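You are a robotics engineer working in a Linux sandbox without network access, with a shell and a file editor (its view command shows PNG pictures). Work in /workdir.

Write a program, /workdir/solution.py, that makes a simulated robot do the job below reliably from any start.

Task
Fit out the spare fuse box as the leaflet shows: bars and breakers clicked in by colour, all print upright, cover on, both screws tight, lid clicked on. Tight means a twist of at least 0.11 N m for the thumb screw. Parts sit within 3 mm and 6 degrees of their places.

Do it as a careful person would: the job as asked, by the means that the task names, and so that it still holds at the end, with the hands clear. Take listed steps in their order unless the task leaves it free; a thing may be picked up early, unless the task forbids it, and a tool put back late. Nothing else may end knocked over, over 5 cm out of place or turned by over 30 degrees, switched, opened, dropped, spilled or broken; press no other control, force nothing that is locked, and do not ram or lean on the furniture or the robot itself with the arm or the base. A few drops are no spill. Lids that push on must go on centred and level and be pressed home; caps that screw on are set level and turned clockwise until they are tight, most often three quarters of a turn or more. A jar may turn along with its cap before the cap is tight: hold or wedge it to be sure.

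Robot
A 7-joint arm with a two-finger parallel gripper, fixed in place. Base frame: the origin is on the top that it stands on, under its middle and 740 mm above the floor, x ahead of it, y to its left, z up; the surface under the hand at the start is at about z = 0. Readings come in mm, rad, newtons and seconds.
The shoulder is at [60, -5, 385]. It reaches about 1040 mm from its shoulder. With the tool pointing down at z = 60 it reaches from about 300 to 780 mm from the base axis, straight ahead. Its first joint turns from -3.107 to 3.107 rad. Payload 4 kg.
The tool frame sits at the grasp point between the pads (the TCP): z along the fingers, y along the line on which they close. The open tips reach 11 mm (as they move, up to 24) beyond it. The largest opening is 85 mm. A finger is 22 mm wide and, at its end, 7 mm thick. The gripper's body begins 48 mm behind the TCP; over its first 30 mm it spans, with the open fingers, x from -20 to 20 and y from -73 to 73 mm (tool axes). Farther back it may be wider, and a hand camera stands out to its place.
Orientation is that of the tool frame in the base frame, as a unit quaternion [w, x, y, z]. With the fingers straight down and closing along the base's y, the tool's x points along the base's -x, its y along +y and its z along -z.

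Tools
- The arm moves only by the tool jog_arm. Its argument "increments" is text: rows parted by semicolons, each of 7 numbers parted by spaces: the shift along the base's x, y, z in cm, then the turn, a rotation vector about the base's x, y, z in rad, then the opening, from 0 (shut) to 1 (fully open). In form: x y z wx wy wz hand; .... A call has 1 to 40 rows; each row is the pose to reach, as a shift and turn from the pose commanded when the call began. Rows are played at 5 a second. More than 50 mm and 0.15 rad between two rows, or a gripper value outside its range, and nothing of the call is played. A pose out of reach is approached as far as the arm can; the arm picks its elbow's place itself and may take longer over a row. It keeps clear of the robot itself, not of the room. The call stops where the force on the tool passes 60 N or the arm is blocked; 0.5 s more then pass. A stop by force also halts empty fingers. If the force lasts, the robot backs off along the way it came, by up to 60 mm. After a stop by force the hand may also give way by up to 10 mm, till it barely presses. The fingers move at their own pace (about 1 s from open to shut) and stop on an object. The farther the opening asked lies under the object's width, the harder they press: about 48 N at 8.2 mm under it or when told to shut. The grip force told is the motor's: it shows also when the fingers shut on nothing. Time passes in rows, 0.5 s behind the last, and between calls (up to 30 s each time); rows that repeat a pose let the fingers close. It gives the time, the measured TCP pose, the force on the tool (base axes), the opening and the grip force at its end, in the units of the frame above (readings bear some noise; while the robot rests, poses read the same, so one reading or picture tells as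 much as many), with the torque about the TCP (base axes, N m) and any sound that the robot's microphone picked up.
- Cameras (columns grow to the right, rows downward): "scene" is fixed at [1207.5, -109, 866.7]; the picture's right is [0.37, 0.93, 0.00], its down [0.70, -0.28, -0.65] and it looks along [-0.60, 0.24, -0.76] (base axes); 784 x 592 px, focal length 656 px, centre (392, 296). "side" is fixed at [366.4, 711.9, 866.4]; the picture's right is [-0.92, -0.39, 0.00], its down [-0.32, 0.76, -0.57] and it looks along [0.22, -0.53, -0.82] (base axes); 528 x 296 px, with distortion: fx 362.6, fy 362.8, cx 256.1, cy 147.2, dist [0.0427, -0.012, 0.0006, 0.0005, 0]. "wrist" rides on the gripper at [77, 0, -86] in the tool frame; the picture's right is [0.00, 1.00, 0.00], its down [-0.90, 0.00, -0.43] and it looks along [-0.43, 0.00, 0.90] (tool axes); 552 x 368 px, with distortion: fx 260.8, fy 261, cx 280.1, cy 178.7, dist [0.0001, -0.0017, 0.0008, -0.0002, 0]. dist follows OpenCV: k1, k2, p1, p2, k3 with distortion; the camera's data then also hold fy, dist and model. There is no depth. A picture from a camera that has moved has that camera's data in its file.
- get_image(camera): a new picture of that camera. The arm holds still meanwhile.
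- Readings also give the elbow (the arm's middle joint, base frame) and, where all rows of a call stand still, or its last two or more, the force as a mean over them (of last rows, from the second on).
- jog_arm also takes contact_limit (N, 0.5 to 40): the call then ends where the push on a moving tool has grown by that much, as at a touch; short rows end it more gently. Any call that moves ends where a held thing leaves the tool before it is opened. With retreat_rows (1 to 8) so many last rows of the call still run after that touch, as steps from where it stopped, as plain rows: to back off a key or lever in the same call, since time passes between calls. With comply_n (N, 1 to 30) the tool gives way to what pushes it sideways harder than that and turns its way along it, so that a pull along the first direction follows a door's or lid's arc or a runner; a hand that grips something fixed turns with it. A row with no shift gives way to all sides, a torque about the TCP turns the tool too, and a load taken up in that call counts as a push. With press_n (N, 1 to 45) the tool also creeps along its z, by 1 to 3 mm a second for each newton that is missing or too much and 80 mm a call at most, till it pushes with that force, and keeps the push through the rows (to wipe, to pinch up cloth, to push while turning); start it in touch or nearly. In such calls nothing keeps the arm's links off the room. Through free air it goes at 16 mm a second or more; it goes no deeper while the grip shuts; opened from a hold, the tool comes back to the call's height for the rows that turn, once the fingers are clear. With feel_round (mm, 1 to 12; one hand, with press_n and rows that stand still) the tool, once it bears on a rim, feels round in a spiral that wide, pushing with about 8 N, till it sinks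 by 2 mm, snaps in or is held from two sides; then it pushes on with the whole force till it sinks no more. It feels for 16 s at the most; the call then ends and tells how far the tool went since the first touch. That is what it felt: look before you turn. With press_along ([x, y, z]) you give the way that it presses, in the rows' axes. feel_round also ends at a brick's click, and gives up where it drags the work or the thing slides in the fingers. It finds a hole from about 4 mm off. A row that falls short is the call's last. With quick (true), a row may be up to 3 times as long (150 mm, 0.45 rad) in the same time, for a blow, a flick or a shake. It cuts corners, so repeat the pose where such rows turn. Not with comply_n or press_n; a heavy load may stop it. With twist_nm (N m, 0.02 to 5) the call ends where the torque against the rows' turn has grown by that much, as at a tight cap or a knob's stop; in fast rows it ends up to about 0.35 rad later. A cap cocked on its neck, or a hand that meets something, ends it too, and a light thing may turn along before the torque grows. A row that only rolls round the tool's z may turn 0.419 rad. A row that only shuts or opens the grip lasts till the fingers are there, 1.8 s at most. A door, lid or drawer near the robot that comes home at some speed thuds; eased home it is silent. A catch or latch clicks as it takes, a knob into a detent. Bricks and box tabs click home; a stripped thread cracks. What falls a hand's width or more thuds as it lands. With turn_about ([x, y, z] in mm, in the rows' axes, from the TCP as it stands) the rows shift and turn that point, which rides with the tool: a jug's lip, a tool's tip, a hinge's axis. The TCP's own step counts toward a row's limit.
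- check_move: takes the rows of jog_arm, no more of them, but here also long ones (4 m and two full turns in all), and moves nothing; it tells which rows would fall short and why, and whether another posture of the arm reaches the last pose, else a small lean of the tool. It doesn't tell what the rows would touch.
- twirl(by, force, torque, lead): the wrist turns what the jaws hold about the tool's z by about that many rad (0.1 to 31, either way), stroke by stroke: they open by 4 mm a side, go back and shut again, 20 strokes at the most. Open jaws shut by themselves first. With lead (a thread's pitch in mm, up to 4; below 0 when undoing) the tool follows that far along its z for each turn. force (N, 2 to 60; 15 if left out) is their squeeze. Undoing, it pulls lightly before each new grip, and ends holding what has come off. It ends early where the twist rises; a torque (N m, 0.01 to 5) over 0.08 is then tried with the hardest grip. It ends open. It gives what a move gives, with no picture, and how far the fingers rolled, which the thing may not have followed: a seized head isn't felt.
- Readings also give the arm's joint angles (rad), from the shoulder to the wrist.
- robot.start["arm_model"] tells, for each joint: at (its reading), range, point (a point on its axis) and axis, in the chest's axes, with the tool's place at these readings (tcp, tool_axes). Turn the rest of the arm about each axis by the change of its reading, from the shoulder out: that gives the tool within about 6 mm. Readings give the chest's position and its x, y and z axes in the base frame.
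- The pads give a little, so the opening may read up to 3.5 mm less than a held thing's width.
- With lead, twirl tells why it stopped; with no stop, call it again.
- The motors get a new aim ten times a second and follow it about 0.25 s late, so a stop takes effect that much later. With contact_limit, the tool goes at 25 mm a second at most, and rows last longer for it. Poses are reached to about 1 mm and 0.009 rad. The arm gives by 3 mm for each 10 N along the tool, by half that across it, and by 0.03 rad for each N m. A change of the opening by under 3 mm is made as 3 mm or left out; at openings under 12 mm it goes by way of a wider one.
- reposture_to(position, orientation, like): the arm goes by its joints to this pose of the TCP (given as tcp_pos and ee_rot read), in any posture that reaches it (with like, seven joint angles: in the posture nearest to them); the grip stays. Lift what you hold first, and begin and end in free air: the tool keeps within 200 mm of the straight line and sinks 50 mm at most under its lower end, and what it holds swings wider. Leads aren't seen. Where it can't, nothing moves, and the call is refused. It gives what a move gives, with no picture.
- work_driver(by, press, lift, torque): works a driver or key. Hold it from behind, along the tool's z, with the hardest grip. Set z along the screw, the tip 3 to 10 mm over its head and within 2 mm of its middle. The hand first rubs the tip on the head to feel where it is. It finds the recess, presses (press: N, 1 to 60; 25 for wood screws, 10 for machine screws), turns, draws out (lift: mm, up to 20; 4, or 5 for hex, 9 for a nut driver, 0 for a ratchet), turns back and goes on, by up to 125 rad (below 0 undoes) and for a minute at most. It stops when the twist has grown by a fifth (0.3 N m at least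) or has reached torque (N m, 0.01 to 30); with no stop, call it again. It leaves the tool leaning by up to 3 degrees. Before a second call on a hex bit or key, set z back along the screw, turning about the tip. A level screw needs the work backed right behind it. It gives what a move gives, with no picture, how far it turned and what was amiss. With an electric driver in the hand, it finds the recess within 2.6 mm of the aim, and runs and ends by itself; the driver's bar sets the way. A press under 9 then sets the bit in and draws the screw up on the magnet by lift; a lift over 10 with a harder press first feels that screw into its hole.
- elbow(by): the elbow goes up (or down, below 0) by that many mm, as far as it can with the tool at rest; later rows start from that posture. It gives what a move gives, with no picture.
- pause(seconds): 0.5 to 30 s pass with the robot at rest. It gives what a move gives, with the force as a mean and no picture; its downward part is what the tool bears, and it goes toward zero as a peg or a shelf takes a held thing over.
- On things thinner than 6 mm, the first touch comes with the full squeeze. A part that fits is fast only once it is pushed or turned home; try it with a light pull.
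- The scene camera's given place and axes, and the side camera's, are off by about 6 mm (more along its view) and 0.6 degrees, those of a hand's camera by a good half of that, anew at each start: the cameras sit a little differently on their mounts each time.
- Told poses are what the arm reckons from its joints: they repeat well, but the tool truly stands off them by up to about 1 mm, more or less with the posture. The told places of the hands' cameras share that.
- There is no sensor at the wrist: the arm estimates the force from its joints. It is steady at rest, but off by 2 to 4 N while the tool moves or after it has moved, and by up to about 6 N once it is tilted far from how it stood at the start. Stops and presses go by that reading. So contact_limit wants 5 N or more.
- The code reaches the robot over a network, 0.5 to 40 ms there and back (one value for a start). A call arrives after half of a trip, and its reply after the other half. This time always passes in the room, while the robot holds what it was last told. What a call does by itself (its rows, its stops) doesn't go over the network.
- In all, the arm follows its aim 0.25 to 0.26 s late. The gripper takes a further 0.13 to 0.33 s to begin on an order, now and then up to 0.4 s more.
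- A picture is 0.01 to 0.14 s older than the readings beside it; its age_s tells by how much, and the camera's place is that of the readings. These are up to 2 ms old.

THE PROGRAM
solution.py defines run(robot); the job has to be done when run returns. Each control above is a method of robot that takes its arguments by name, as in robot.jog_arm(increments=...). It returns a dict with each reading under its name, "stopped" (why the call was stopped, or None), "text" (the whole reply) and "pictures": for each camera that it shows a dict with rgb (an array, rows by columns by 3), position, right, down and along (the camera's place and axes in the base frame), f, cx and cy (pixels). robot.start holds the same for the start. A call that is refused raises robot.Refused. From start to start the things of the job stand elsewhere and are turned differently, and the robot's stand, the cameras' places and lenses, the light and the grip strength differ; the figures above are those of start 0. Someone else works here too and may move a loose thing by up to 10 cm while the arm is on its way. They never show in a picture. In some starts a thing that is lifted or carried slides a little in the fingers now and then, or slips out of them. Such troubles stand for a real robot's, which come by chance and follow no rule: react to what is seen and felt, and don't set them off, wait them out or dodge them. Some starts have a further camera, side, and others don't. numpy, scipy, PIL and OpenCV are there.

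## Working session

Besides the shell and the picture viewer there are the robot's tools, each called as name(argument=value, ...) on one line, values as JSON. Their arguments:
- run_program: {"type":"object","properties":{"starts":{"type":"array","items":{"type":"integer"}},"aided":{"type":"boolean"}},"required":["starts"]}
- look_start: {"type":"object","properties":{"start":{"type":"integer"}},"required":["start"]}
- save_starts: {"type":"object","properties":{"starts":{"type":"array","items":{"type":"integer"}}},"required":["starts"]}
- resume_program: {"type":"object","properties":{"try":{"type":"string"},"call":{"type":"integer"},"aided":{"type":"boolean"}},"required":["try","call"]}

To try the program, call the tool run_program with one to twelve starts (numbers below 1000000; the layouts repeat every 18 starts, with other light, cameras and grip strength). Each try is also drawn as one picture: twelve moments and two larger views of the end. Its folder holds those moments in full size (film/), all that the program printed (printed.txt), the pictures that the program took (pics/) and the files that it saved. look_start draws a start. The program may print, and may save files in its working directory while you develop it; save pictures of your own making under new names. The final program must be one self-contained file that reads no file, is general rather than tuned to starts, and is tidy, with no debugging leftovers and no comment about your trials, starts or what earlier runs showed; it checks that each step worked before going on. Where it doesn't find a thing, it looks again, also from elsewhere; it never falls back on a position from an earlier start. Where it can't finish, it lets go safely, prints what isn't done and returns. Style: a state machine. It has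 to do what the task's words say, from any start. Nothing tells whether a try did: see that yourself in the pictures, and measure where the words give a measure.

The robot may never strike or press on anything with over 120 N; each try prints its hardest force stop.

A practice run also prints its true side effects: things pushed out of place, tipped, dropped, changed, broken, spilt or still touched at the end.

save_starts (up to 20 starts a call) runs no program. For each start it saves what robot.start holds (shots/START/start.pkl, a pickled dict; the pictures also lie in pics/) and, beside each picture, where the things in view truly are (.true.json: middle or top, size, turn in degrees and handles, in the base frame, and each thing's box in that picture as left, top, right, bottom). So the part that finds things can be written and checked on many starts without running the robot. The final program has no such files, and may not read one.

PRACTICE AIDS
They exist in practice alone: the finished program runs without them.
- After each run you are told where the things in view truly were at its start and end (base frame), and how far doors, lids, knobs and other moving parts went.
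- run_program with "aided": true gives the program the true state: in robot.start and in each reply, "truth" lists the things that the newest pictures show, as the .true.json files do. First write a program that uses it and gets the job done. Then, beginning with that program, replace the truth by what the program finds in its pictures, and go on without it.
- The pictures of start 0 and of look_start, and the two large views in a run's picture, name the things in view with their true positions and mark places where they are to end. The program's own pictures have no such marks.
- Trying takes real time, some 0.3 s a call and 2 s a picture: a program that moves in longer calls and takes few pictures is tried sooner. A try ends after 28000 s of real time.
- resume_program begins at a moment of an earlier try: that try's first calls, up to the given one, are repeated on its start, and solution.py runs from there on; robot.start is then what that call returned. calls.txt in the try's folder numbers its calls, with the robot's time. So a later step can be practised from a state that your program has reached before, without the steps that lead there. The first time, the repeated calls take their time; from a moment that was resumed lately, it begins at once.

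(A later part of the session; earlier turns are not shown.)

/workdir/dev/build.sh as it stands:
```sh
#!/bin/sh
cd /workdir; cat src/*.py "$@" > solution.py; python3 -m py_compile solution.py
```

```bash
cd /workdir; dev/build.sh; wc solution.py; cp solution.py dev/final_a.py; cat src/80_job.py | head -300
```

```text
  2298  14523 118082 solution.py


# ----------------------------------------------------------------------------
# The job, as a state machine
# ----------------------------------------------------------------------------

TOUCH = 7.0             # N by which the force grows where a guarded move meets something
MOST_PUSH = 50.0        # N
SQUEEZE = 10.0          # mm under a thing's width that give the full grip
DRAG = 10.0             # mm by which the loose box may go along while a part feels for its place
TWIST = 0.17            # N m, with a margin over what counts as tight
PITCH = 0.7
SCREW_TURN = SCREW_RISE / PITCH * 2 * np.pi
MOST_SETBACKS = 10      # for one part
MOST_PICKS = 60         # in all


class Trouble(Exception):
    """A step didn't work out. retry: the state to go on with, if the usual recovery isn't needed."""

    def __init__(self, reason, retry=None):
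        super().__init__(reason)
        self.retry = retry


class Job:
    """Each state is a method that does one step, checks it and returns the next state."""

    def __init__(self, robot):
        self.arm, self.bench = Arm(robot), Bench()
        self.eye = Eye(self.arm, self.bench)
        self.planner = Planner(self.bench, self.arm.kinematics)
        self.part = self.bench.box      # the thing that is being worked on
        self.views = []                 # those that have shown it where it now lies
        self.plan = None
        self.held = None                # its pose in the tool while it is in the hand
        self.gripped = None             # that pose as it was when the fingers shut, or after the last slide
        self.picks = 0
        self.turned = {screw.name: 0.0 for screw in self.bench.screws}
        self.tight = set()

    def run(self, state):
        while state is not None:
            try:
                state = state()
            except Exception as trouble:      # a refused call or anything unforeseen is a setback like any other
                state = self.after(trouble, state)

    def after(self, trouble, state):
        """The state that follows a setback."""
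        print(f'{self.part.name}: {trouble}')
        self.part.setbacks += 1
        if state in (self.give_up, self.release):
            return self.release if state == self.give_up else self.report
        if self.part.setbacks > MOST_SETBACKS or self.picks > MOST_PICKS:
            return self.give_up
        if self.bench.leaflet is None:
            return self.find_board
        return getattr(trouble, 'retry', None) or self.recover

    # Moves that the states share

    def load(self):
        """The bulk of the hand with what it holds."""
        sets = [hand_boxes(round(max(self.arm.opening, self.arm.asked)))]
        return joined(sets + ([] if self.held is None else [boxes_of(self.part.shape.hulls, self.held)]))

    def obstacles(self):
        return self.bench.obstacles(None if self.held is None else self.part)

    def carry(self):
        """Lets the held part follow the hand, if it is still in it."""
        if self.held is not None:
            self.part.pose = self.arm.tool @ self.held
            if not self.arm.holds(self.plan.width):
                raise Trouble('it has left the fingers')

    def route(self, target, onward=()):
        self.arm.lift_elbow()
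        return self.planner.route(self.arm.tool, self.arm.joints, target, self.load(), self.obstacles(), onward)

    def follow(self, path):
        arrived = self.arm.play(path + path[-1:])
        self.carry()
        if not arrived or gap(self.arm.tool, path[-1])[0] > 8:
            raise Trouble('the arm was held up')

    def travel(self, target, onward=()):
        """Goes round all obstacles to a pose; if need be, by way of a new posture high over the board."""
        arm = self.arm
        path = self.route(target, onward)
        if path is None:
            hub = arm.kinematics.hub(arm.tool, self.bench.board[:3, 3])
            self.follow(self.route(hub) or line(arm.tool, pose(arm.tool[:3, :3], hub[:3, 3])))
            arm.repose(arm.kinematics.hub(target, self.bench.board[:3, 3]))
            path = self.route(target, onward)
        if path is None:
            raise Trouble('no way leads there')
        self.follow(path)

    def forearm_room(self, target):
        kinematics = self.arm.kinematics
        return kinematics.room(kinematics.follow(self.arm.joints, line(self.arm.tool, target)), self.obstacles())

    def step_to(self, target, step=15.0, **options):
        """A short straight move. False if it was stopped."""
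        if self.forearm_room(target) < 25:
            self.arm.lift_elbow()
        if self.forearm_room(target) < 8:
            raise Trouble('the forearm would have no room')
        arrived = self.arm.move(target, step, **options)
        self.carry()
        return arrived

    def rise(self, height):
        self.arm.play([shift(z=min(way, height)) @ self.arm.tool for way in (3, 8, 16, 28, 45, 70, 100)] + [shift(z=height) @ self.arm.tool])
        self.carry()

    def back_off(self, distance):
        self.arm.play([backed(self.arm.tool, min(way, distance)) for way in (8, 20, 40, 65, STANDOFF, STANDOFF)])

    def let_go(self):
        """Opens the fingers and backs away."""
        self.arm.set_fingers(opening_for(self.plan.width))
        self.held = None
        self.back_off(STANDOFF)

    def push(self):
        """Presses straight down, giving way to the sides, till something clicks; then takes the load off."""
        arm = self.arm
        arm.nudge((0, 0, 1))
        aim, zero, top = arm.tool[:3, 3], arm.force, arm.tool[2, 3]
        inward = -unit(aim * [1, 1, 0])
        while not arm.clicked and arm.force[2] - zero[2] < MOST_PUSH and arm.tool[2, 3] > top - 9:
            bearing = arm.force[2] - zero[2] > 3
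            offset = 0.2 * (arm.force - zero) * [1, 1, 0] * bearing + 0.8 * inward * bearing - 3 * Z
            aim = aim + offset
            if not arm.nudge(offset):
                aim = arm.tool[:3, 3]
                break
        arm.nudge(arm.tool[:3, 3] - aim)
        self.carry()

    def fingertip_on(self, part):
        """The pose of the shut hand in which it touches a part's knob once that part is home."""
        goal = self.bench.box.pose @ part.place
        point = apply(goal, part.kind.knob) + tip_reach(0) * Z
        return max((pose(tool_rotation(yaw_of(goal) + side), point) for side in (np.pi / 2, -np.pi / 2)),
                   key=lambda tool: self.arm.kinematics.ease(tool)[0])

    def prod(self, tool):
        """Presses down with the shut fingers at a pose, and rises again. True if something clicked."""
        self.arm.asked, self.arm.clicked = 0, False
        self.travel(shift(z=30) @ tool, [tool])
        if self.step_to(shift(z=8) @ tool, contact_limit=TOUCH):
            self.step_to(shift(z=-3) @ tool, 2, contact_limit=TOUCH)
            self.push()
        self.rise(80)
        return self.arm.clicked

    # Looks that the states share

    def look(self):
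        return self.eye.look(None if self.held is None else self.part)

    def look_from(self, point, distance, heading, pitch):
        """Looks at a point along a heading, so far below the level, or as nearly so as the arm can."""
        camera = self.eye.camera
        wish = np.array([heading, np.pi / 2 - pitch - angle_between(camera[:3, 2], Z)])
        changes = grid(np.arange(-60, 61, 10) * DEG, np.arange(-15, 31, 5) * DEG)
        rot = np.array([tool_rotation(*wish + change) for change in changes])
        tools = poses(rot, point - rot @ (camera[:3, 3] + distance * camera[:3, 2]))
        cost = np.linalg.norm(changes, axis=1) + 3 * np.maximum(0.25 - self.arm.kinematics.ease(tools), 0)
        cost += (clearance(self.load(), tools, self.obstacles()) < 20) + whims(self.part, len(tools))
        self.travel(tools[cost.argmin()])
        return self.look()

    def look_round(self, point, distance, count):
        """Views of a point from several sides."""
        views = []
        for _ in range(count):
            target = self.planner.viewpoint(self.part, point, distance, self.arm.tool, self.eye.camera, self.load(),
                                            self.obstacles(), [view.eye for view in views])
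            if target is not None:
                self.travel(target)
                views.append(self.look())
        return views

    def look_for(self, thing):
        """Looks closely at where a thing is thought to be. False if it doesn't show near there."""
        self.views = self.look_round(thing.middle, 150 + 1.15 * thing.shape.radius, 3 if thing.kind is SCREW else 2)
        return self.eye.find(thing, self.views, self.bench.places(thing.middle, 130))

    def sweep(self):
        """Views from above that cover the board."""
        board = self.bench.board
        stops = [apply(board, (x, 40, 0)) for x in (270, 90, -90, -250)]
        if np.linalg.norm(stops[0] - self.arm.tool[:3, 3]) > np.linalg.norm(stops[-1] - self.arm.tool[:3, 3]):
            stops.reverse()
        return [self.look_from(stop, 370, yaw_of(board) + np.pi / 2, 88 * DEG) for stop in stops]

    def scour(self, thing):
        """Looks for a missing thing from nearer by, all over the board and beside it."""
        stops = [(x, 150) for x in (400, 200, -300)] + [(x, -70) for x in (-380, -190, 0, 190, 380)]
        for x, y in stops:
            point = apply(self.bench.board, (x, y, 10))
            if self.eye.find(thing, self.look_round(point, 260, 2), self.bench.places(point, 250)):
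                return True
        return False

    def look_at_held(self):
        """Takes a picture and finds how the part sits between the pads; None if it doesn't show there."""
        self.part.pose = self.arm.tool @ self.gripped
        view = self.look()
        result, slid = self.eye.in_hand(self.part, view)
        if result.score < IN_SIGHT:
            return None
        self.part.pose, self.held = result.pose, inverse(self.arm.tool) @ result.pose
        if slid:
            self.gripped = self.held
        return view

    def goal(self):
        """The part's pose in its place, turned as it is planned to arrive."""
        goals = self.bench.box.pose @ self.part.place @ self.part.kind.spins
        return min(goals, key=lambda goal: gap(goal, self.plan.goal)[1])

    def lined_up(self, offset, most_shift, most_angle):
        """Whether the part is over its place, shifted by an offset, and turned as it should be."""
        miss, angle = self.part.kind.misfit(self.part.pose, self.bench.over(self.goal(), offset))
        return np.linalg.norm(miss[:2]) < most_shift and angle < most_angle

    def look_at_both(self):
        """Brings the poses of the held part and of the box up to date."""
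        view = self.look_at_held()
        if view is None:
            raise Trouble('it does not show in the hand')
        if not self.eye.track(self.bench.anchor, view):
            raise Trouble('the box is not where it was', self.find_box)
        tool = self.goal() @ inverse(self.held)
        if clearance(hand_boxes(self.plan.width), tool, self.obstacles())[0] < -1:
            raise Trouble('it has slid too far in the fingers')

    # States: getting to know the bench

    def find_board(self):
        arm, bench = self.arm, self.bench
        self.follow(line(arm.tool, raised(arm.tool, 390)))
        for swing_by in (0.6, -1.2, 0.6):
            bench.board = find_board([self.eye.picture('scene')])
            if bench.board is not None:
                return self.find_leaflet
            self.follow(line(arm.tool, turn(Z, swing_by) @ arm.tool))
        raise Trouble('its board does not show')

    def find_leaflet(self):
        """The leaflet stands tall beside the board; the arm keeps high till it knows where."""
        bench = self.bench
        heading = yaw_of(bench.board) + np.pi / 2
        self.arm.repose(pose(tool_rotation(heading), apply(bench.board, (0, -40, 390))))
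        self.eye.balance([self.look()])
        views = []
        for x in (0, 120, -120):
            views.append(self.look_from(apply(bench.board, (x, 230, 140)), 330, heading, 40 * DEG))
            result = find_leaflet(views, bench.board)
            if result.score > IN_SIGHT:
                bench.leaflet = result.pose
                return self.survey
        raise Trouble('its leaflet does not show')

    def survey(self):
        bench, eye = self.bench, self.eye
        views = eye.balance(self.sweep())
        if not eye.find(bench.anchor, views, bench.places()) and not self.scour(bench.anchor):
            raise Trouble('the box does not show')
        if not eye.calibrated:
            heading, middle = yaw_of(bench.board) + np.pi / 2, apply(bench.box.pose, (0, 0, 10))
            views += [self.look_from(middle, 260, heading + side, pitch * DEG)
                      for side, pitch in ((np.pi / 2, 65), (0, 70), (-np.pi / 2, 75))]
            eye.mount, bench.box.pose = calibrate(BOX.shape, bench.box.pose, views, eye.mount)
            bench.board = fit(BOARD, bench.board, views[:4], (), (20, 20, 0.01, 1e-4, 1e-4, 0.05), (16, 8, 4, 2)).pose
            eye.calibrated = True
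        for thing in [bench.cover, *bench.modules[::-1], *bench.bars, bench.holder, *bench.screws, bench.lid]:
            if not thing.fitted:
                eye.find(thing, views, bench.places())
        return self.choose

    def choose(self):
        """Takes up the leaflet's next step."""
        if self.arm.pops:
            raise Trouble('a catch was heard to let go', self.reseat)
        for step in self.bench.steps:
            left = [part for part in step if not part.fitted]
            loose = [part for part in step if part.kind is SCREW and part.name not in self.tight]
            if left or loose:
                self.part = min(left or loose, key=lambda part: part.setbacks)
                return self.locate if left else self.tighten
        return self.finish

    # States: picking up
```

```bash
cd /workdir; cat src/80_job.py | tail -n +301
```

```text
    def locate(self):
        part = self.part
        if part.pose is None and not self.scour(part):
            raise Trouble('it does not show')
        if not self.look_for(part):
            self.eye.refuted.append((part.kind, part.middle))
            part.pose = None
            raise Trouble('it is not where it was')
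        self.eye.glance(self.views, part)
        return self.reach

    def reach(self):
        arm, part = self.arm, self.part
        self.picks += 1
        if self.picks > MOST_PICKS:
            raise Trouble('it has been tried too often')
        self.plan = self.planner.plan(part)
        if self.plan is None:
            return self.shove
        arm.asked = opening_for(self.plan.width)
        grip = part.pose @ self.plan.tool
        self.travel(backed(grip, STANDOFF), [grip])
        return self.approach

    def shove(self):
        """Pushes a part that is too far off or too hemmed in for any grip."""
        arm, part = self.arm, self.part
        stroke = self.planner.shove(part)
        if stroke is None:
            raise Trouble('no grip can be had')
        start, stop = stroke
        arm.asked = 0
        self.travel(backed(start, STANDOFF), [start])
        if not self.eye.track(part, self.look(), self.views):
            raise Trouble('it is not where it was', self.locate)
        if self.step_to(start, contact_limit=TOUCH):
            self.step_to(stop, 3, contact_limit=1.6 * TOUCH)
            part.pose = shift(*(arm.tool[:3, 3] - start[:3, 3]) * [0.8, 0.8, 0]) @ part.pose
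            arm.move(shift(*5 * unit(start[:3, 3] - stop[:3, 3])) @ arm.tool)
        self.back_off(STANDOFF)
        return self.locate

    def approach(self):
        """Comes to the grip in stages, and looks after each whether the part is still there."""
        part, plan = self.part, self.plan
        for distance in (STANDOFF, 35, 0):
            free = distance == STANDOFF or self.step_to(backed(part.pose @ plan.tool, distance), contact_limit=TOUCH)
            self.views.append(self.look())
            if not (free and self.eye.track(part, self.views[-1], self.views[:-1], FOUND if distance else IN_SIGHT)):
                self.back_off(STANDOFF - distance)
                raise Trouble('it is not where it was' if free else 'the hand met something', self.locate)
        return self.grasp

    def grasp(self):
        arm, part, plan = self.arm, self.part, self.plan
        self.held = self.gripped = centred(inverse(arm.tool) @ part.pose, plan.tool)
        arm.set_fingers(max(0, plan.width - SQUEEZE))
        if not arm.holds(plan.width):
            self.let_go()
            raise Trouble('the fingers did not shut on it', self.locate)
        self.rise(60)
        if self.look_at_held() is None:
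            raise Trouble('it does not show in the hand')
        return self.bring if plan.final else self.set_down

    def set_down(self):
        goal = self.plan.goal
        tool = goal @ inverse(self.held)
        self.travel(shift(z=70) @ tool, [tool])
        if self.eye.glance([self.look_at_held() or self.look()], self.part):
            raise Trouble('something has been moved near its spot')
        tool = goal @ inverse(self.held)
        if self.step_to(shift(z=8) @ tool, contact_limit=TOUCH):
            self.step_to(shift(z=-20) @ tool, 1.5, contact_limit=5)
        if self.arm.tool[2, 3] > tool[2, 3] + 12:
            raise Trouble('it met something over its spot')
        self.let_go()
        self.part.pose = goal
        self.part.regrasps += 1
        return self.locate

    # States: fitting

    def bring(self):
        """Takes the part to just over its place, and looks at both at each halt."""
        first, *halts = self.part.approach
        tool = self.goal() @ inverse(self.held)
        self.travel(self.bench.over(tool, first), [tool])
        self.look_at_both()
        for offset in halts + halts[-1:] * 2:
            if not self.step_to(self.bench.over(self.goal(), offset) @ inverse(self.held), contact_limit=TOUCH):
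                self.rise(50)
                raise Trouble('it met something over its place', self.bring)
            self.look_at_both()
            if offset == halts[-1] and self.lined_up(offset, 2.0, 4 * DEG):
                return self.seat
        raise Trouble('it does not line up with its place')

    def find_box(self):
        self.rise(60)
        if not self.look_for(self.bench.anchor):
            raise Trouble('the box does not show')
        return self.bring

    def seat(self):
        """Lowers the part till it bears; where it lands on an edge, feels round for the way in."""
        arm, part, bench = self.arm, self.part, self.bench
        arm.clicked = False
        tool = self.goal() @ inverse(self.held)
        self.step_to(bench.over(tool, (0, 0, part.approach[-1][2] - 1.5)), 5)
        self.step_to(bench.over(tool, (0, 0, -4)), 2, contact_limit=TOUCH)
        if part in bench.bars + bench.modules and part.proud < arm.tool[2, 3] - tool[2, 3] < part.proud + 4:
            self.push()     # it may only have slid out of the fingers a little, unseen
        if not arm.clicked and arm.tool[2, 3] - tool[2, 3] > part.proud:
            arm.play([arm.tool] * 5, press_n=8, feel_round=4, press_along=[0, 0, -1])
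            self.carry()
        sunk = arm.tool[2, 3] - tool[2, 3] <= part.proud
        if not (arm.clicked or sunk and self.look_at_held() and self.lined_up((0, 0, 0), 4 if part.kind.knob else DRAG, 12 * DEG)):
            self.rise(60)
            raise Trouble('it does not go into its place', self.bring if part.setbacks % 2 == 0 else None)
        return self.press

    def press(self):
        """Clicks the part in with the grip that the hand has on it, and lets go."""
        arm, part = self.arm, self.part
        if part.kind.knob is not None and not arm.clicked:
            self.push()
            if not arm.clicked and part.setbacks % 2 == 0:
                self.rise(60)
                raise Trouble('it did not click', self.bring)
        elif arm.force[2] > 3:
            arm.nudge((0, 0, 2))
        self.let_go()
        if part.kind.knob is None:
            return self.check
        return self.note if arm.clicked else self.poke

    def poke(self):
        """Clicks the part in with the shut fingers."""
        self.part.pose = self.goal()
        if not self.prod(self.fingertip_on(self.part)):
            raise Trouble('it did not click', self.locate)
        return self.note

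    def reseat(self):
        """The sound doesn't tell which catch has let go: presses again on every clicked part that lies open."""
        heard = self.arm.pops
        for part in self.bench.parts:
            if part.fitted and part.kind.knob is not None:
                tool = self.fingertip_on(part)
                if clearance(hand_boxes(0), shift(z=3) @ tool, self.obstacles())[0] > 0:
                    self.prod(tool)
        self.arm.pops -= heard
        return self.choose

    def check(self):
        """Looks whether a part that doesn't click has stayed in its place."""
        part, goal = self.part, self.goal()
        part.pose = goal
        found = self.look_for(part)
        miss, angle = part.kind.misfit(part.pose, goal)
        if not found or np.linalg.norm(miss[:2]) > DRAG or not -6 < miss[2] < 3 or angle > (6 if part.kind.turns else 15) * DEG:
            raise Trouble('it has not stayed in its place', self.locate)
        return self.note

    def note(self):
        self.part.fitted = True
        self.bench.put(self.bench.anchor, self.bench.anchor.pose)
        return self.choose

    def tighten(self):
        """Twirls the screw down till the twist no longer moves it."""
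        arm, screw = self.arm, self.part
        sunk = min(SCREW_RISE, self.turned[screw.name] / SCREW_TURN * SCREW_RISE)
        arm.asked = 32
        for height in (60, 0):
            point = apply(screw.pose, (0, 0, 17.5 + tip_reach(19) - sunk))
            tool = pose(tool_rotation(np.arctan2(point[1], point[0]) + np.pi), point)
            if height:
                self.travel(shift(z=height) @ tool, [tool])
                if not self.eye.track(self.bench.anchor, self.look()):
                    raise Trouble('the box is not where it was')
            elif not self.step_to(tool, contact_limit=TOUCH):
                raise Trouble('the hand met something')
        firm = False
        while not firm and self.turned[screw.name] < 2 * SCREW_TURN:
            reply = arm.call('twirl', by=31, torque=TWIST, lead=PITCH)
            rolled = float(reply['fingers rolled'])
            self.turned[screw.name] += rolled
            if reply['stopped'] and 'torque asked' not in reply['stopped']:
                arm.asked = arm.opening
                raise Trouble(reply['stopped'])
            firm = bool(reply['stopped']) and rolled < 0.5
        arm.asked = 32
        self.rise(80)
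        if not firm:
            self.turned[screw.name], screw.fitted = 0.0, False
            raise Trouble('its thread has not taken', self.locate)
        if self.turned[screw.name] < 0.6 * SCREW_TURN:
            raise Trouble('it binds before it is down', self.tighten)
        self.tight.add(screw.name)
        return self.choose

    # States: setbacks and the end

    def plan_aside(self):
        plan = self.planner.lay_aside(self.part, self.arm.tool, self.plan.width)
        if plan is None:
            raise Trouble('there is no room to set it down', self.bring if self.plan.final else self.set_down)
        self.plan = plan
        self.held = self.gripped = inverse(plan.tool)

    def recover(self):
        """Frees the hand and looks the bench over anew."""
        arm, part = self.arm, self.part
        if self.held is not None and arm.holds(self.plan.width):
            self.rise(60)
            self.eye.glance(self.look_round(self.plan.goal[:3, 3], 330, 2), part)
            self.look_at_held()
            self.plan_aside()
            return self.set_down
        if self.held is not None:
            self.held = part.pose = None
            arm.set_fingers(opening_for(self.plan.width))
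        self.back_off(STANDOFF)
        return self.survey

    def give_up(self):
        """Sets what the hand holds down on a free spot."""
        if self.held is not None:
            self.plan_aside()
            self.set_down()
        return self.release

    def release(self):
        """Lowers what the hand still holds till it bears on something, lets go and stands clear."""
        if self.held is not None:
            self.arm.move(shift(z=-apply(self.part.pose, self.part.shape.corners)[:, 2].min()) @ self.arm.tool, 5, contact_limit=TOUCH)
            self.let_go()
        self.back_off(STANDOFF)
        return self.report

    def finish(self):
        """Stands clear, and listens whether all stays in its catches."""
        self.follow(line(self.arm.tool, raised(self.arm.tool, 280)))
        self.arm.call('pause', seconds=3)
        return self.choose if self.arm.pops else self.report

    def report(self):
        undone = [f'{part.name} not fitted' for part in self.bench.parts if not part.fitted]
        undone += [f'{screw.name} not tight' for screw in self.bench.screws if screw.name not in self.tight]
        undone += ['a part may be out of its catch'] if self.arm.pops else []
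        print('Not done: ' + ', '.join(undone) if undone else 'The fuse box is fitted out.')


def run(robot):
    job = Job(robot)
    job.run(job.find_board)
```

```bash
cd /workdir; cat src/50_arm.py src/60_bench.py
```

```text
# ----------------------------------------------------------------------------
# The arm
# ----------------------------------------------------------------------------

DOWN = np.diag([-1.0, 1.0, -1.0])


def tool_rotation(heading, lean=0.0):
    """Fingers down, the camera looking towards heading; a lean swings the fingertips that way."""
    return rotation(Z * heading) @ rotation(-Y * lean) @ DOWN


class Kinematics:
    def __init__(self, start):
        model, chest = start['arm_model'], np.array(start['chest position'])
        self.at, self.limits = np.array(model['at']), np.array(model['range'])
        self.points, self.axes = np.array(model['point']) + chest, unit(np.array(model['axis']))
        self.tool = pose(np.array(model['tool_axes']).T, np.array(model['tcp']) + chest)
        _, points, _ = self.forward(np.zeros(7))
        self.shoulder = np.r_[points[0, :2], points[1, 2]]
        self.upper, self.lower = points[3, 2] - points[1, 2], points[5, 2] - points[3, 2]
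        self.hand = np.dot(self.tool[:3, 3] - self.points[5], self.tool[:3, 2])

    def forward(self, joints):
        """The tool's pose, and a point on each joint's axis with that axis."""
        rot, pos, points, axes = np.eye(3), np.zeros(3), [], []
        for point, axis, angle in zip(self.points, self.axes, joints - self.at):
            points.append(rot @ point + pos)
            axes.append(rot @ axis)
            rot = rot @ rotation(axis * angle)
            pos = points[-1] - rot @ point
        return pose(rot, pos) @ self.tool, np.array(points), np.array(axes)

    def postures(self, frames):
        """Rough joint angles with the elbow straight up, and how far each pose is within reach (mm)."""
        frames = np.asarray(frames).reshape(-1, 4, 4)
        way = frames[:, :3, 2]
        wrist = frames[:, :3, 3] - self.hand * way - self.shoulder
        distance = np.linalg.norm(wrist, axis=1)
        azimuth = np.arctan2(wrist[:, 1], wrist[:, 0])
        bend = np.arccos(np.clip((distance ** 2 - self.upper ** 2 - self.lower ** 2) / (2 * self.upper * self.lower), -1, 1))
        pitch = np.arccos(wrist[:, 2] / distance) - np.arctan2(self.lower * np.sin(bend), self.upper + self.lower * np.cos(bend))
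        forearm = Rotation.from_euler('ZY', np.c_[azimuth, pitch + bend]).as_matrix()
        local = forearm.transpose(0, 2, 1) @ frames[:, :3, :3]
        joints = np.c_[azimuth, pitch, 0 * pitch, bend, -np.arctan2(local[:, 1, 2], local[:, 0, 2]),
                       np.arccos(np.clip(local[:, 2, 2], -1, 1)), np.arctan2(local[:, 2, 1], local[:, 2, 0])]
        return joints, self.upper + self.lower - distance

    def forearms(self, frames):
        """The forearm's pose for each of the tool's, with the elbow straight up."""
        joints = self.postures(frames)[0]
        rot = Rotation.from_euler('ZY', np.c_[joints[:, 0], joints[:, 1] + joints[:, 3]]).as_matrix()
        return poses(rot, frames[:, :3, 3] - self.hand * frames[:, :3, 2])

    def ease(self, frames):
        """Above 0 where the arm takes a pose without straining a joint; 1 for a comfortable one."""
        joints, spare = self.postures(frames)
        radius = self.upper * np.sin(joints[:, 1]) + self.lower * np.sin(joints[:, 1] + joints[:, 3])
        return np.min([(spare - 4) / 40, (radius - 210) / 120, (2.48 - joints[:, 3]) / 0.3,
                       (2.4 - np.abs(joints[:, 4])) / 0.7, (1.98 - joints[:, 5]) / 0.2, (joints[:, 5] - 0.15) / 0.3,
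                       (2.8 - np.abs(joints[:, 6])) / 0.5, np.ones(len(joints))], 0)

    def hub(self, frame, point):
        """A roomy pose high up towards a point, in which the last joint stands as it does for a given pose."""
        roll = np.clip(self.postures(frame)[0][0, 6], -2.3, 2.3)
        return self.forward(np.array([np.arctan2(point[1], point[0]), 0.45, 0, 1.25, 0, np.pi - 1.7, roll]))[0]

    def follow(self, joints, frames):
        """The joint angles at each pose, by the least motion from one to the next."""
        postures = []
        for target in frames:
            for _ in range(3):
                tool, points, axes = self.forward(joints)
                error = np.r_[(target[:3, 3] - tool[:3, 3]) / 300, rotation_vector(target[:3, :3] @ tool[:3, :3].T)]
                jacobian = np.r_[np.cross(axes, tool[:3, 3] - points).T / 300, axes.T]
                joints = joints + jacobian.T @ np.linalg.solve(jacobian @ jacobian.T + 1e-3 * np.eye(6), error)
            postures.append(joints)
        return np.array(postures)

    def room(self, postures, obstacles):
        """The least gap that the forearm leaves to the obstacles in these postures."""
        points = np.array([self.forward(joints)[1] for joints in postures])
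        return clearance(FOREARM, [pose(swing(Z, wrist - elbow), wrist) for elbow, wrist in points[:, [3, 5]]], obstacles).min()

    def strain(self, joints, frames, obstacles):
        """How near its limits a path leads the arm, and how twisted it leaves it; infinite if it can't follow."""
        postures = self.follow(joints, frames)
        tools = np.array([self.forward(joints)[0] for joints in postures])
        spare = np.minimum(postures - self.limits[:, 0], self.limits[:, 1] - postures).min()
        if spare < 0.04 or np.abs(tools - frames).max() > 3 or self.room(postures, obstacles) < 12:
            return np.inf
        return max(0, 1 - spare / 0.2) + max(0, abs(postures[-1, 2]) - 0.4) + max(0, abs(postures[-1, 4]) - 1.8)

    def sweep(self, joints, start, end):
        """The poses on the way from start to end when all joints turn evenly."""
        last = self.follow(self.postures(end)[0][0], [end])[0]
        stops = [self.forward(joints + share * (last - joints))[0] for share in span(0, 1, 0.11 / (np.abs(last - joints).sum() / 1.3 + 0.11))[1:-1]]
        return [frame for a, b in zip([start] + stops, stops + [end]) for frame in line(a, b)]


def refined(frames):
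    """A path with poses put in between, for checking clearances."""
    return frames[:1] + [frame for a, b in zip(frames, frames[1:]) for frame in line(a, b, 16, 0.07)]


def line(start, end, step=45.0, angle_step=0.13, extra_roll=0.0):
    """Poses after start up to end: the tool's z swings the short way while it rolls about that z."""
    tilt = rotation_vector(swing(start[:3, 2], end[:3, 2]))
    roll = yaw_of((rotation(tilt) @ start[:3, :3]).T @ end[:3, :3]) + extra_roll
    count = max(1, int(np.ceil(max(gap(start, end)[0] / step, np.hypot(np.linalg.norm(tilt), roll) / angle_step))))
    return [pose(rotation(tilt * t) @ start[:3, :3] @ rotation(Z * roll * t), start[:3, 3] + t * (end[:3, 3] - start[:3, 3]))
            for t in np.arange(1, count + 1) / count]


class Arm:
    """Sends poses as rows and keeps the newest readings."""

    def __init__(self, robot):
        self.robot = robot
        self.reading = robot.start
        self.kinematics = Kinematics(robot.start)
        self.asked = min(FULL_OPEN, robot.start['gripper_width'])
        self.clicked = False    # set when a catch is heard to take
        self.pops = 0           # counts up when one is heard to let go

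    @property
    def tool(self):
        w, x, y, z = self.reading['ee_rot']
        return pose(Rotation.from_quat([x, y, z, w]).as_matrix(), self.reading['tcp_pos'])

    @property
    def joints(self):
        return np.array(self.reading['joint angles'])

    @property
    def opening(self):
        return min(FULL_OPEN, self.reading['gripper_width'])

    @property
    def force(self):
        return np.array(self.reading.get('mean force', self.reading['force']))

    def holds(self, width):
        return self.asked < width and -4.5 < self.opening - width < 2.5

    def call(self, name, **arguments):
        self.reading = getattr(self.robot, name)(**arguments)
        heard = ' '.join(line for line in self.reading['text'].splitlines() if line.startswith('heard'))
        self.clicked |= 'snap' in heard or 'click' in heard
        self.pops += 'pop' in heard
        return self.reading

    def rows(self, frames, start):
        values = [np.r_[(frame[:3, 3] - start[:3, 3]) / 10, rotation_vector(frame[:3, :3] @ start[:3, :3].T),
                        np.clip(self.asked / FULL_OPEN, 0, 1)] for frame in frames]
        return '; '.join(' '.join(f'{v:.4f}' for v in row) for row in values)

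    def play(self, frames, **options):
        """Runs through poses in as few calls as may be. False if a call was stopped."""
        frames, start = list(frames), self.tool
        while frames:
            count = 1
            while count < min(40, len(frames)) and gap(start, frames[count])[1] < 2.9:
                count += 1
            if self.call('jog_arm', increments=self.rows(frames[:count], start), **options)['stopped']:
                return False
            start, frames = frames[count - 1], frames[count:]
            if frames and (gap(start, self.tool)[0] > 10 or gap(start, self.tool)[1] > 0.1):
                return False
        return True

    def move(self, target, step=45.0, rest=1, **options):
        return self.play(line(self.tool, target, step) + [target] * rest, **options)

    def nudge(self, offset):
        """Shifts the commanded pose, from which the tool stands off while it bears on something."""
        return self.move(shift(*offset) @ self.tool, 8, rest=2)

    def set_fingers(self, opening):
        self.asked = opening
        self.play([self.tool])

    def lift_elbow(self):
        """Takes back the sag that the elbow gathers over many moves."""
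        kinematics = self.kinematics
        top = kinematics.shoulder[2] + kinematics.upper * np.cos(kinematics.postures(self.tool)[0][0, 1])
        if top - self.reading['elbow'][2] > 15:
            self.call('elbow', by=float(top - self.reading['elbow'][2]))

    def repose(self, target):
        """Goes to a pose in free air by the joints, into the posture with the elbow up."""
        x, y, z, w = Rotation.from_matrix(target[:3, :3]).as_quat()
        self.call('reposture_to', position=target[:3, 3].tolist(), orientation=[w, x, y, z],
                  like=self.kinematics.postures(target)[0][0].tolist())


# ----------------------------------------------------------------------------
# What stands on the bench
# ----------------------------------------------------------------------------

COLOUR_NAMES = {GREEN: 'green', RED: 'red', BLUE: 'blue', YELLOW: 'yellow', PURPLE: 'purple'}
TABLE_SLAB = [(-1500, -1500, -200), (1500, 1500, 0)]
ROBOT_STAND = [[(-200, -110, 0), (120, 260, 115)], [(0, -65, 0), (120, 55, 480)], [(-100, 120, 0), (0, 220, 1000)]]
SCREW_RISE = 4.3        # how far a screw's head stands off the cover before it is turned
GROUND_GIVE = 1.0       # the fingers may come this much nearer to table and board than to anything else


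class Thing:
    """pose: where it is, or None while that isn't known.

    place: its pose in the box when it is fitted.
    approach: offsets from that place at which it halts on its way in.
    proud: how far above its place it may come to bear, if it is rightly set.
    """

    def __init__(self, name, kind, place=np.eye(4), approach=(), proud=3.8):
        self.name, self.kind, self.shape = name, kind, kind.shape
        self.place, self.approach, self.proud = place, approach, proud
        self.pose = None
        self.fitted = False
        self.setbacks = 0
        self.regrasps = 0

    @property
    def middle(self):
        return apply(self.pose, self.shape.middle)


class Bench:
    def __init__(self):
        self.board = None
        self.leaflet = None
        self.box = Thing('fuse box', BOX)
        self.box.fitted = True
        self.holder = Thing('screw holder', HOLDER)
        self.bars = [Thing(COLOUR_NAMES[colour] + ' bar', BARS[colour], shift(x, 55, 21), [(0, 0, 45), (0, 0, 14)])
                     for colour, x in ((BLUE, -40), (GREEN, 40))]
        beside = [(2.5, 0, 80), (2.5, 0, 24)]
        self.modules = [Thing('main switch', MAIN, shift(-45, 0, 8.5), beside, 5.0)]
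        self.modules += [Thing(COLOUR_NAMES[colour] + ' breaker', BREAKERS[colour], shift(18 * k - 18, 0, 8.5), beside, 5.0)
                         for k, colour in enumerate(STRIP)]
        self.cover = Thing('cover', COVER, shift(0, 0, 22), [(0, -110, 85), (0, 0, 72), (0, 0, 28)], 2.0)
        self.screws = [Thing(side + ' screw', SCREW, shift(x, 0, 48 + SCREW_RISE), [(0, 0, 40), (0, 0, 16)], 3.5)
                       for side, x in (('left', -105), ('right', 105))]
        self.lid = Thing('lid', LID, shift(0, 0, 68.5), [(0, 0, 45), (0, 0, 20)])
        # The leaflet's steps; within one, the order is free.
        self.steps = [self.bars, *([module] for module in self.modules), [self.cover], self.screws, [self.lid]]
        self.parts = sum(self.steps, [])
        self.things = [self.box, self.holder] + self.parts

    @property
    def anchor(self):
        """The thing by which the box's pose is seen."""
        return self.cover if self.cover.fitted else self.box

    def put(self, thing, frame):
        """Notes where a thing is; the box and its fitted parts go together."""
        thing.pose = frame
        if thing.fitted:
            box = frame @ inverse(thing.place)
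            box = shift(*box[:2, 3], BOARD.bounds[1, 2]) @ turn(Z, yaw_of(box))
            for other in self.things:
                if other.fitted:
                    other.pose = box @ other.place

    def over(self, goal, offset):
        """A pose shifted in the box's axes."""
        return shift(*self.box.pose[:3, :3] @ offset) @ goal

    def others(self, *without):
        """Shape and pose of all that is known, but for some things."""
        fixed = [(BOARD, self.board), (LEAFLET, self.leaflet)]
        loose = [(thing.shape, thing.pose) for thing in self.things if thing not in without]
        return [(shape, frame) for shape, frame in fixed + loose if frame is not None]

    def obstacles(self, *without):
        sunk = shift(z=-GROUND_GIVE)
        sets = [boxes_of(TABLE_SLAB, sunk), boxes_of(ROBOT_STAND)]
        for shape, frame in self.others(*without):
            if shape is LEAFLET:
                sets.append(boxes_of([(-214, -4, -150), (214, 304, 6)], frame))
            else:
                sets.append(boxes_of(shape.hulls, sunk @ frame if shape is BOARD else frame))
        return joined(sets)

    def places(self, around=None, reach=0):
        """Points on a fine grid: over the board and the table beside it, or about a point."""
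        if around is None:
            points = apply(self.board, grid(span(-530, 530, 4), span(-240, 320, 4), [0]))[:, :2]
        else:
            offsets = grid(*[span(-reach, reach, 4)] * 2)
            points = around[:2] + offsets[np.linalg.norm(offsets, axis=1) <= reach]
        return points[(points[:, 0] > 170) | (np.abs(points[:, 1]) > 310)]      # not on the robot's stand
```

```bash
cd /workdir; head -30 solution.py; cat src/30_view.py
```

```text
import itertools
from collections import namedtuple
from functools import cached_property, lru_cache

import cv2
import numpy as np
from scipy.spatial.transform import Rotation

# ----------------------------------------------------------------------------
# Geometry. Lengths are in mm, angles in rad, poses are 4 x 4 matrices.
# ----------------------------------------------------------------------------

X, Y, Z = np.eye(3)
DEG = np.pi / 180


def pose(rot=None, pos=(0, 0, 0)):
    result = np.eye(4)
    if rot is not None:
        result[:3, :3] = rot
    result[:3, 3] = pos
    return result


def shift(x=0.0, y=0.0, z=0.0):
    return pose(None, (x, y, z))


def rotation(vector):
    return cv2.Rodrigues(np.asarray(vector, float))[0]


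# ----------------------------------------------------------------------------
# Pictures, and fitting shapes to them
# ----------------------------------------------------------------------------

MAT_RGB = np.array([76.0, 92.0, 85.0])
WHITE_RGB = np.array([1.0, 1.0, 0.93])
GLARE = 5.4     # log brightness from which a pixel's colour tells little
# Per material: the ends of its run of hues (red - green, blue - green, over brightness), which
# glare pales; the scatter about that run; the least and the greatest log brightness.
TONES = np.array([
    (0.00, 0.00, 0.00, 0.01, 99.0, -9.0, 9.0),          # AIR
    (-0.02, -0.04, 0.04, -0.13, 0.035, 4.0, 5.8),       # WHITE
    (-0.03, -0.01, 0.07, -0.11, 0.060, 0.0, 4.2),       # BLACK
    (-0.32, -0.33, -1.30, -0.93, 0.070, 3.2, 5.3),      # GREEN
    (0.40, -0.05, 1.40, -0.08, 0.060, 3.3, 5.3),        # RED
    (-0.08, 0.20, -0.58, 0.80, 0.085, 3.4, 5.3),        # BLUE
    (0.10, -0.40, 0.30, -0.87, 0.060, 3.8, 5.5),        # YELLOW
    (0.13, 0.16, 0.41, 0.65, 0.055, 3.5, 5.3),          # PURPLE
    (0.08, -0.35, 0.38, -0.72, 0.100, 3.7, 5.6),        # BRASS
    (-0.04, -0.03, 0.07, -0.24, 0.045, 4.1, 5.9),       # STEEL
    (0.17, -0.23, 0.33, -0.39, 0.045, 3.5, 5.1),        # WOOD
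    (-0.10, -0.05, 0.01, -0.04, 0.025, 4.2, 5.4),       # SMOKE
    (-0.19, -0.07, -0.14, -0.09, 0.025, 3.5, 4.7),      # MAT
    (0.02, -0.10, 0.11, -0.18, 0.025, 4.3, 5.6),        # TABLE
    (-0.02, -0.04, 0.07, -0.16, 0.040, 4.0, 5.6),       # PAPER
    (-0.03, -0.01, 0.07, -0.11, 0.050, 0.0, 4.8),       # SHEEN
], np.float32)


def tone(rgb):
    red, green, blue = np.moveaxis(rgb, -1, 0)
    level = (red + green + blue) / 3 + 8
    return np.stack([(red - green) / level, (blue - green) / level, np.log(level)], -1)


def likeness(tones, material):
    """From 0 to 1, how well tones suit a material; anything suits AIR."""
    a0, b0, a1, b1, scatter, least, most = np.moveaxis(TONES[material], -1, 0)
    a, b, level = tones[..., 0] - a0, tones[..., 1] - b0, tones[..., 2]
    along = np.clip((a * (a1 - a0) + b * (b1 - b0)) / ((a1 - a0) ** 2 + (b1 - b0) ** 2), 0, 1)
    miss = ((a - along * (a1 - a0)) ** 2 + (b - along * (b1 - b0)) ** 2) / scatter ** 2
    miss += ((level - np.clip(level, least, most)) / 0.15) ** 2
    return 1 / (1 + (miss / 3) ** 2)


def teal(rgb):
    """Pixels that may be the mat, whatever the camera's colour cast."""
    a, b, level = np.moveaxis(tone(rgb), -1, 0)
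    return (a > -0.4) & (a < -0.05) & (np.abs(b + 0.06) < 0.18) & (level > 3.6) & (level < 5.2)


def colour_gain(pictures):
    """The gain per channel that brings the teal mat to its usual colour."""
    pixels = np.concatenate([cv2.blur(p['rgb'], (5, 5))[::3, ::3].reshape(-1, 3) for p in pictures]).astype(np.float32)
    mat = pixels[teal(pixels)]
    if len(mat) < 50:
        return np.ones(3)
    return MAT_RGB / np.median(mat[mat[:, 1] >= np.percentile(mat[:, 1], 30)], 0)


def sample(image, pixels):
    flat = pixels.reshape(-1, 2).astype(np.float32)
    width = 1024
    padded = np.zeros((-(-len(flat) // width) * width or width, 2), np.float32)
    padded[:len(flat)] = flat
    values = cv2.remap(image, padded.reshape(-1, width, 2), None, cv2.INTER_LINEAR, borderMode=cv2.BORDER_REPLICATE)
    return values.reshape(-1, *image.shape[2:])[:len(flat)].reshape(*pixels.shape[:-1], *image.shape[2:])


class View:
    """A picture with its camera. mount corrects the told place of the camera."""

    def __init__(self, picture, gain, mount=np.eye(4)):
        self.picture = picture
        self.told = pose(np.array([picture['right'], picture['down'], picture['along']]).T, picture['position'])
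        self.told[:3, :3] = Rotation.from_matrix(self.told[:3, :3]).as_matrix()
        self.frame = self.told @ mount
        self.focal = np.array([picture['f'], picture.get('fy', picture['f'])])
        self.centre = np.array([picture['cx'], picture['cy']])
        self.lens = np.array(picture.get('dist', np.zeros(5)), float)
        brightest = 250 * (gain / WHITE_RGB).min() * WHITE_RGB
        self.rgb = cv2.GaussianBlur(np.minimum(picture['rgb'] * gain, brightest).astype(np.float32), (0, 0), 0.6)
        self.clear = np.zeros(self.rgb.shape[:2], np.float32)     # 1 where the hand hides nothing
        self.clear[3:-3, 3:-3] = 1
        self.maps = {}

    @property
    def eye(self):
        return self.frame[:3, 3]

    def project(self, points):
        return self.pixels_of((points - self.eye) @ self.frame[:3, :3])

    def pixels_of(self, local):
        """Pixels of points given in the camera's axes; those far out of sight go outside."""
        flat = np.clip(local[..., :2] / np.maximum(local[..., 2:], 1e-3), -30, 30)
        x, y = np.clip(flat[..., :1], -1.5, 1.5), np.clip(flat[..., 1:], -1.5, 1.5)
        k1, k2, p1, p2, k3 = self.lens
        r2 = x * x + y * y
        bent = flat * (1 + r2 * (k1 + r2 * (k2 + r2 * k3)) + 2 * (p1 * y + p2 * x)) + r2 * [p2, p1]
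        return bent * self.focal + self.centre

    def rays(self, pixels):
        matrix = np.array([[self.focal[0], 0, self.centre[0]], [0, self.focal[1], self.centre[1]], [0, 0, 1]])
        flat = cv2.undistortPoints(np.asarray(pixels, float).reshape(-1, 1, 2), matrix, self.lens)[:, 0]
        return unit(np.c_[flat, np.ones(len(flat))]) @ self.frame[:3, :3].T

    def sees(self, points):
        return sample(self.clear, self.project(points)) > 0.99

    @cached_property
    def tones(self):
        return tone(cv2.GaussianBlur(self.rgb, (0, 0), 0.8))

    def likeness(self, material):
        if material not in self.maps:
            self.maps[material] = likeness(self.tones, material)
        return self.maps[material]

    @cached_property
    def grain(self):
        """The picture's edges, thinned, as vectors at twice the angle of their gradient."""
        logs = np.log(cv2.GaussianBlur(self.rgb, (0, 0), 0.5) + 20)
        logs = 2 * logs - logs.mean(-1, keepdims=True)
        dx, dy = (cv2.Sobel(logs, cv2.CV_32F, k, 1 - k) / 8 for k in (1, 0))
        double = np.dstack([(dx * dx - dy * dy).mean(-1), (2 * dx * dy).mean(-1)])
        power = np.linalg.norm(double, axis=-1)
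        angle = np.arctan2(double[..., 1], double[..., 0]) / 2
        way = np.dstack([np.cos(angle), np.sin(angle)])
        pixels = np.indices(power.shape)[::-1].transpose(1, 2, 0)
        ridge = (power >= sample(power, pixels + way)) & (power > sample(power, pixels - way))
        return double * (ridge * self.clear / (power + 0.025 ** 2))[..., None]

    def blurred_grain(self, width):
        if ('grain', width) not in self.maps:
            blurred = cv2.GaussianBlur(self.grain, (0, 0), width) * self.clear[..., None]
            self.maps['grain', width] = np.clip(2.5 * width * blurred, -1, 1)
        return self.maps['grain', width]


def hidden(eye, points, others):
    """Which points lie behind one of the other things, given as (shape, pose)."""
    result = np.zeros(len(points), bool)
    rays = points - eye
    for shape, frame in others:
        to_middle = apply(frame, shape.middle) - eye
        reach = np.clip(rays @ to_middle / (rays ** 2).sum(1), 0, 1)
        near = ~result & (np.linalg.norm(rays * reach[:, None] - to_middle, axis=1) < shape.radius)
        if near.any():
            length = shape.cast(apply(inverse(frame), eye), rays[near] @ frame[:3, :3])[0]
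            result[near] = (1 - length) * np.linalg.norm(rays[near], axis=1) > 2.0
    return result


class Outline:
    """The edges of a shape that a view should show, and what the picture holds across each."""

    def __init__(self, shape, frame, view, others, reach):
        self.view = view
        eye = apply(inverse(frame), view.eye)
        points, ways, aside, left, right, fold = shape.aspect(eye, 1.2 / view.focal[0])
        keep = view.sees(apply(frame, points))
        keep[keep] = ~hidden(view.eye, apply(frame, points[keep]), others)
        self.points, self.left, self.right = points[keep], left[keep], right[keep]
        self.rise = fold[keep] @ frame[2, :3]
        self.worth = np.where(self.left != self.right, 1.0, 0.5)
        placed = apply(frame, self.points)
        self.pixels = view.project(placed)
        along = unit(view.project(placed + ways[keep] @ frame[:3, :3].T * 0.5) - self.pixels)
        self.across = along[:, ::-1] * [1, -1]
        towards = view.project(placed + aside[keep] @ frame[:3, :3].T) - self.pixels
        self.across *= np.sign((self.across * towards).sum(1))[:, None]
        self._scan(along, reach)

    def _scan(self, along, reach):
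        """The three best steps in the picture across each point: offsets and strengths."""
        offsets = np.arange(-reach - 2, reach + 2.1, 0.5)
        line = self.pixels[:, None] + offsets[:, None] * self.across[:, None]
        rgb = sum(sample(self.view.rgb, line + s * along[:, None]) for s in (-1, 0, 1)) / 3
        tones = tone(rgb)
        change = (rgb[:, 5:-3] - rgb[:, 3:-5]) / (rgb[:, 4:-4].mean(-1, keepdims=True) + 20)
        grey = change.mean(-1)
        slope = np.sqrt(grey ** 2 + 4 * ((change - grey[..., None]) ** 2).mean(-1))
        steep = np.linalg.norm(rgb[:, 5:-3] - rgb[:, 3:-5], axis=-1)
        steep = np.sqrt(steep * slope)
        left, right = self.left[:, None], self.right[:, None]
        least = np.where(tones[..., 2] > GLARE, 0.6, 0.1)
        on_left, on_right = (least + (1 - least) * likeness(tones, side) for side in (left, right))
        suits = np.maximum(on_left[:, :-8], on_left[:, 1:-7]) * np.maximum(on_right[:, 8:], on_right[:, 7:-1])
        strength = slope ** 2 / (slope ** 2 + 0.035 ** 2) * suits
        strength *= np.where((left == right) & (grey * self.rise[:, None] < -0.005), 0.3, 1)
        strength *= sample(self.view.clear, line[:, 4:-4]) > 0.99
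        peak = (steep[:, 1:-1] >= steep[:, :-2]) & (steep[:, 1:-1] > steep[:, 2:])
        strength = strength[:, 1:-1] * peak
        best = np.argsort(-strength, axis=1)[:, :3]
        before, at, after = (np.take_along_axis(steep, best + k, 1) for k in range(3))
        fine = np.clip(0.5 * (before - after) / np.minimum(before - 2 * at + after, -1e-6), -0.5, 0.5)
        self.offsets = offsets[5 + best] + 0.5 * fine
        self.strengths = np.take_along_axis(strength, best, 1)

    def misses(self, frame, width, camera=None):
        """For a pose of the shape: each point's distance to its edge in pixels, and its weight."""
        camera = self.view.frame if camera is None else camera
        pixels = self.view.pixels_of(apply(inverse(camera) @ frame, self.points))
        miss = self.offsets - ((pixels - self.pixels) * self.across).sum(1)[:, None]
        weight = self.strengths * np.exp(-0.5 * (miss / width) ** 2)
        total = weight.sum(1)
        return (miss * weight).sum(1) / (total + 1e-9), self.worth * np.minimum(total, 1)

    def slopes(self, frame, about, camera=None):
        """How the points move across their edges for a small shift and turn of the shape."""
        camera = self.view.frame if camera is None else camera
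        placed = apply(frame, self.points)
        local = apply(inverse(camera), placed)
        pull = self.across * self.view.focal / local[:, 2:]
        pull = np.c_[pull, -(pull * local[:, :2]).sum(1) / local[:, 2]] @ camera[:3, :3].T
        return np.c_[pull, np.cross(placed - about, pull)]


Fit = namedtuple('Fit', 'pose score count')


def fit(shape, frame, views, others=(), slack=(20, 20, 20, 0.3, 0.3, 0.3), reaches=(8, 4, 2), axes=np.eye(3)):
    """Moves a shape till its edges lie on those in the views.

    slack: how far it may well be from the pose given, as shifts and turns in those axes.
    """
    both = np.kron(np.eye(2), axes)
    start, stiffness = frame, both / np.square(slack) @ both.T
    outlines = []
    for reach in reaches:
        outlines = [Outline(shape, frame, view, others, reach + 1) for view in views]
        for width in np.array([0.7, 0.55, 0.45, 0.35, 0.35]) * reach:
            about = apply(frame, shape.middle)
            gone = np.r_[about - apply(start, shape.middle), rotation_vector(frame[:3, :3] @ start[:3, :3].T)]
            matrix, vector = stiffness, -stiffness @ gone
            for outline in outlines:
                miss, weight = outline.misses(frame, width)
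                slopes = outline.slopes(frame, about)
                weighted = slopes.T * (weight / (4 * width ** 2))
                matrix, vector = matrix + weighted @ slopes, vector + weighted @ miss
            frame = nudged(frame, 1.3 * np.linalg.solve(matrix, vector), about)
    count = sum(outline.worth.sum() for outline in outlines)
    return Fit(frame, sum(outline.misses(frame, 0.9)[1].sum() for outline in outlines) / (count + 1e-9), count)


def calibrate(shape, frame, views, mount, reaches=(10, 6, 4, 2, 2)):
    """Finds the hand camera's true mount together with the pose of a level thing seen from several sides."""
    stiffness = 1 / np.square([50, 50, 0.1, 0.001, 0.001, 1, 5, 5, 8, 0.01, 0.01, 0.01])
    start = frame
    for reach in reaches:
        for view in views:
            view.frame = view.told @ mount
        outlines = [Outline(shape, frame, view, (), reach + 1) for view in views]
        for width in np.array([0.7, 0.55, 0.45, 0.35, 0.35]) * reach:
            about = apply(frame, shape.middle)
            gone = np.r_[about - apply(start, shape.middle), rotation_vector(frame[:3, :3] @ start[:3, :3].T),
                         mount[:3, 3], rotation_vector(mount[:3, :3])]
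            matrix, vector = np.diag(stiffness), -stiffness * gone
            for outline in outlines:
                camera = outline.view.told @ mount
                miss, weight = outline.misses(frame, width, camera)
                slopes = np.c_[outline.slopes(frame, about, camera),
                               -outline.slopes(frame, camera[:3, 3], camera) @ np.kron(np.eye(2), camera[:3, :3])]
                weighted = slopes.T * (weight / (4 * width ** 2))
                matrix, vector = matrix + weighted @ slopes, vector + weighted @ miss
            step = 1.3 * np.linalg.solve(matrix, vector)
            frame, mount = nudged(frame, step[:6], about), mount @ pose(rotation(step[9:]), step[6:9])
    for view in views:
        view.frame = view.told @ mount
    return mount, frame
```

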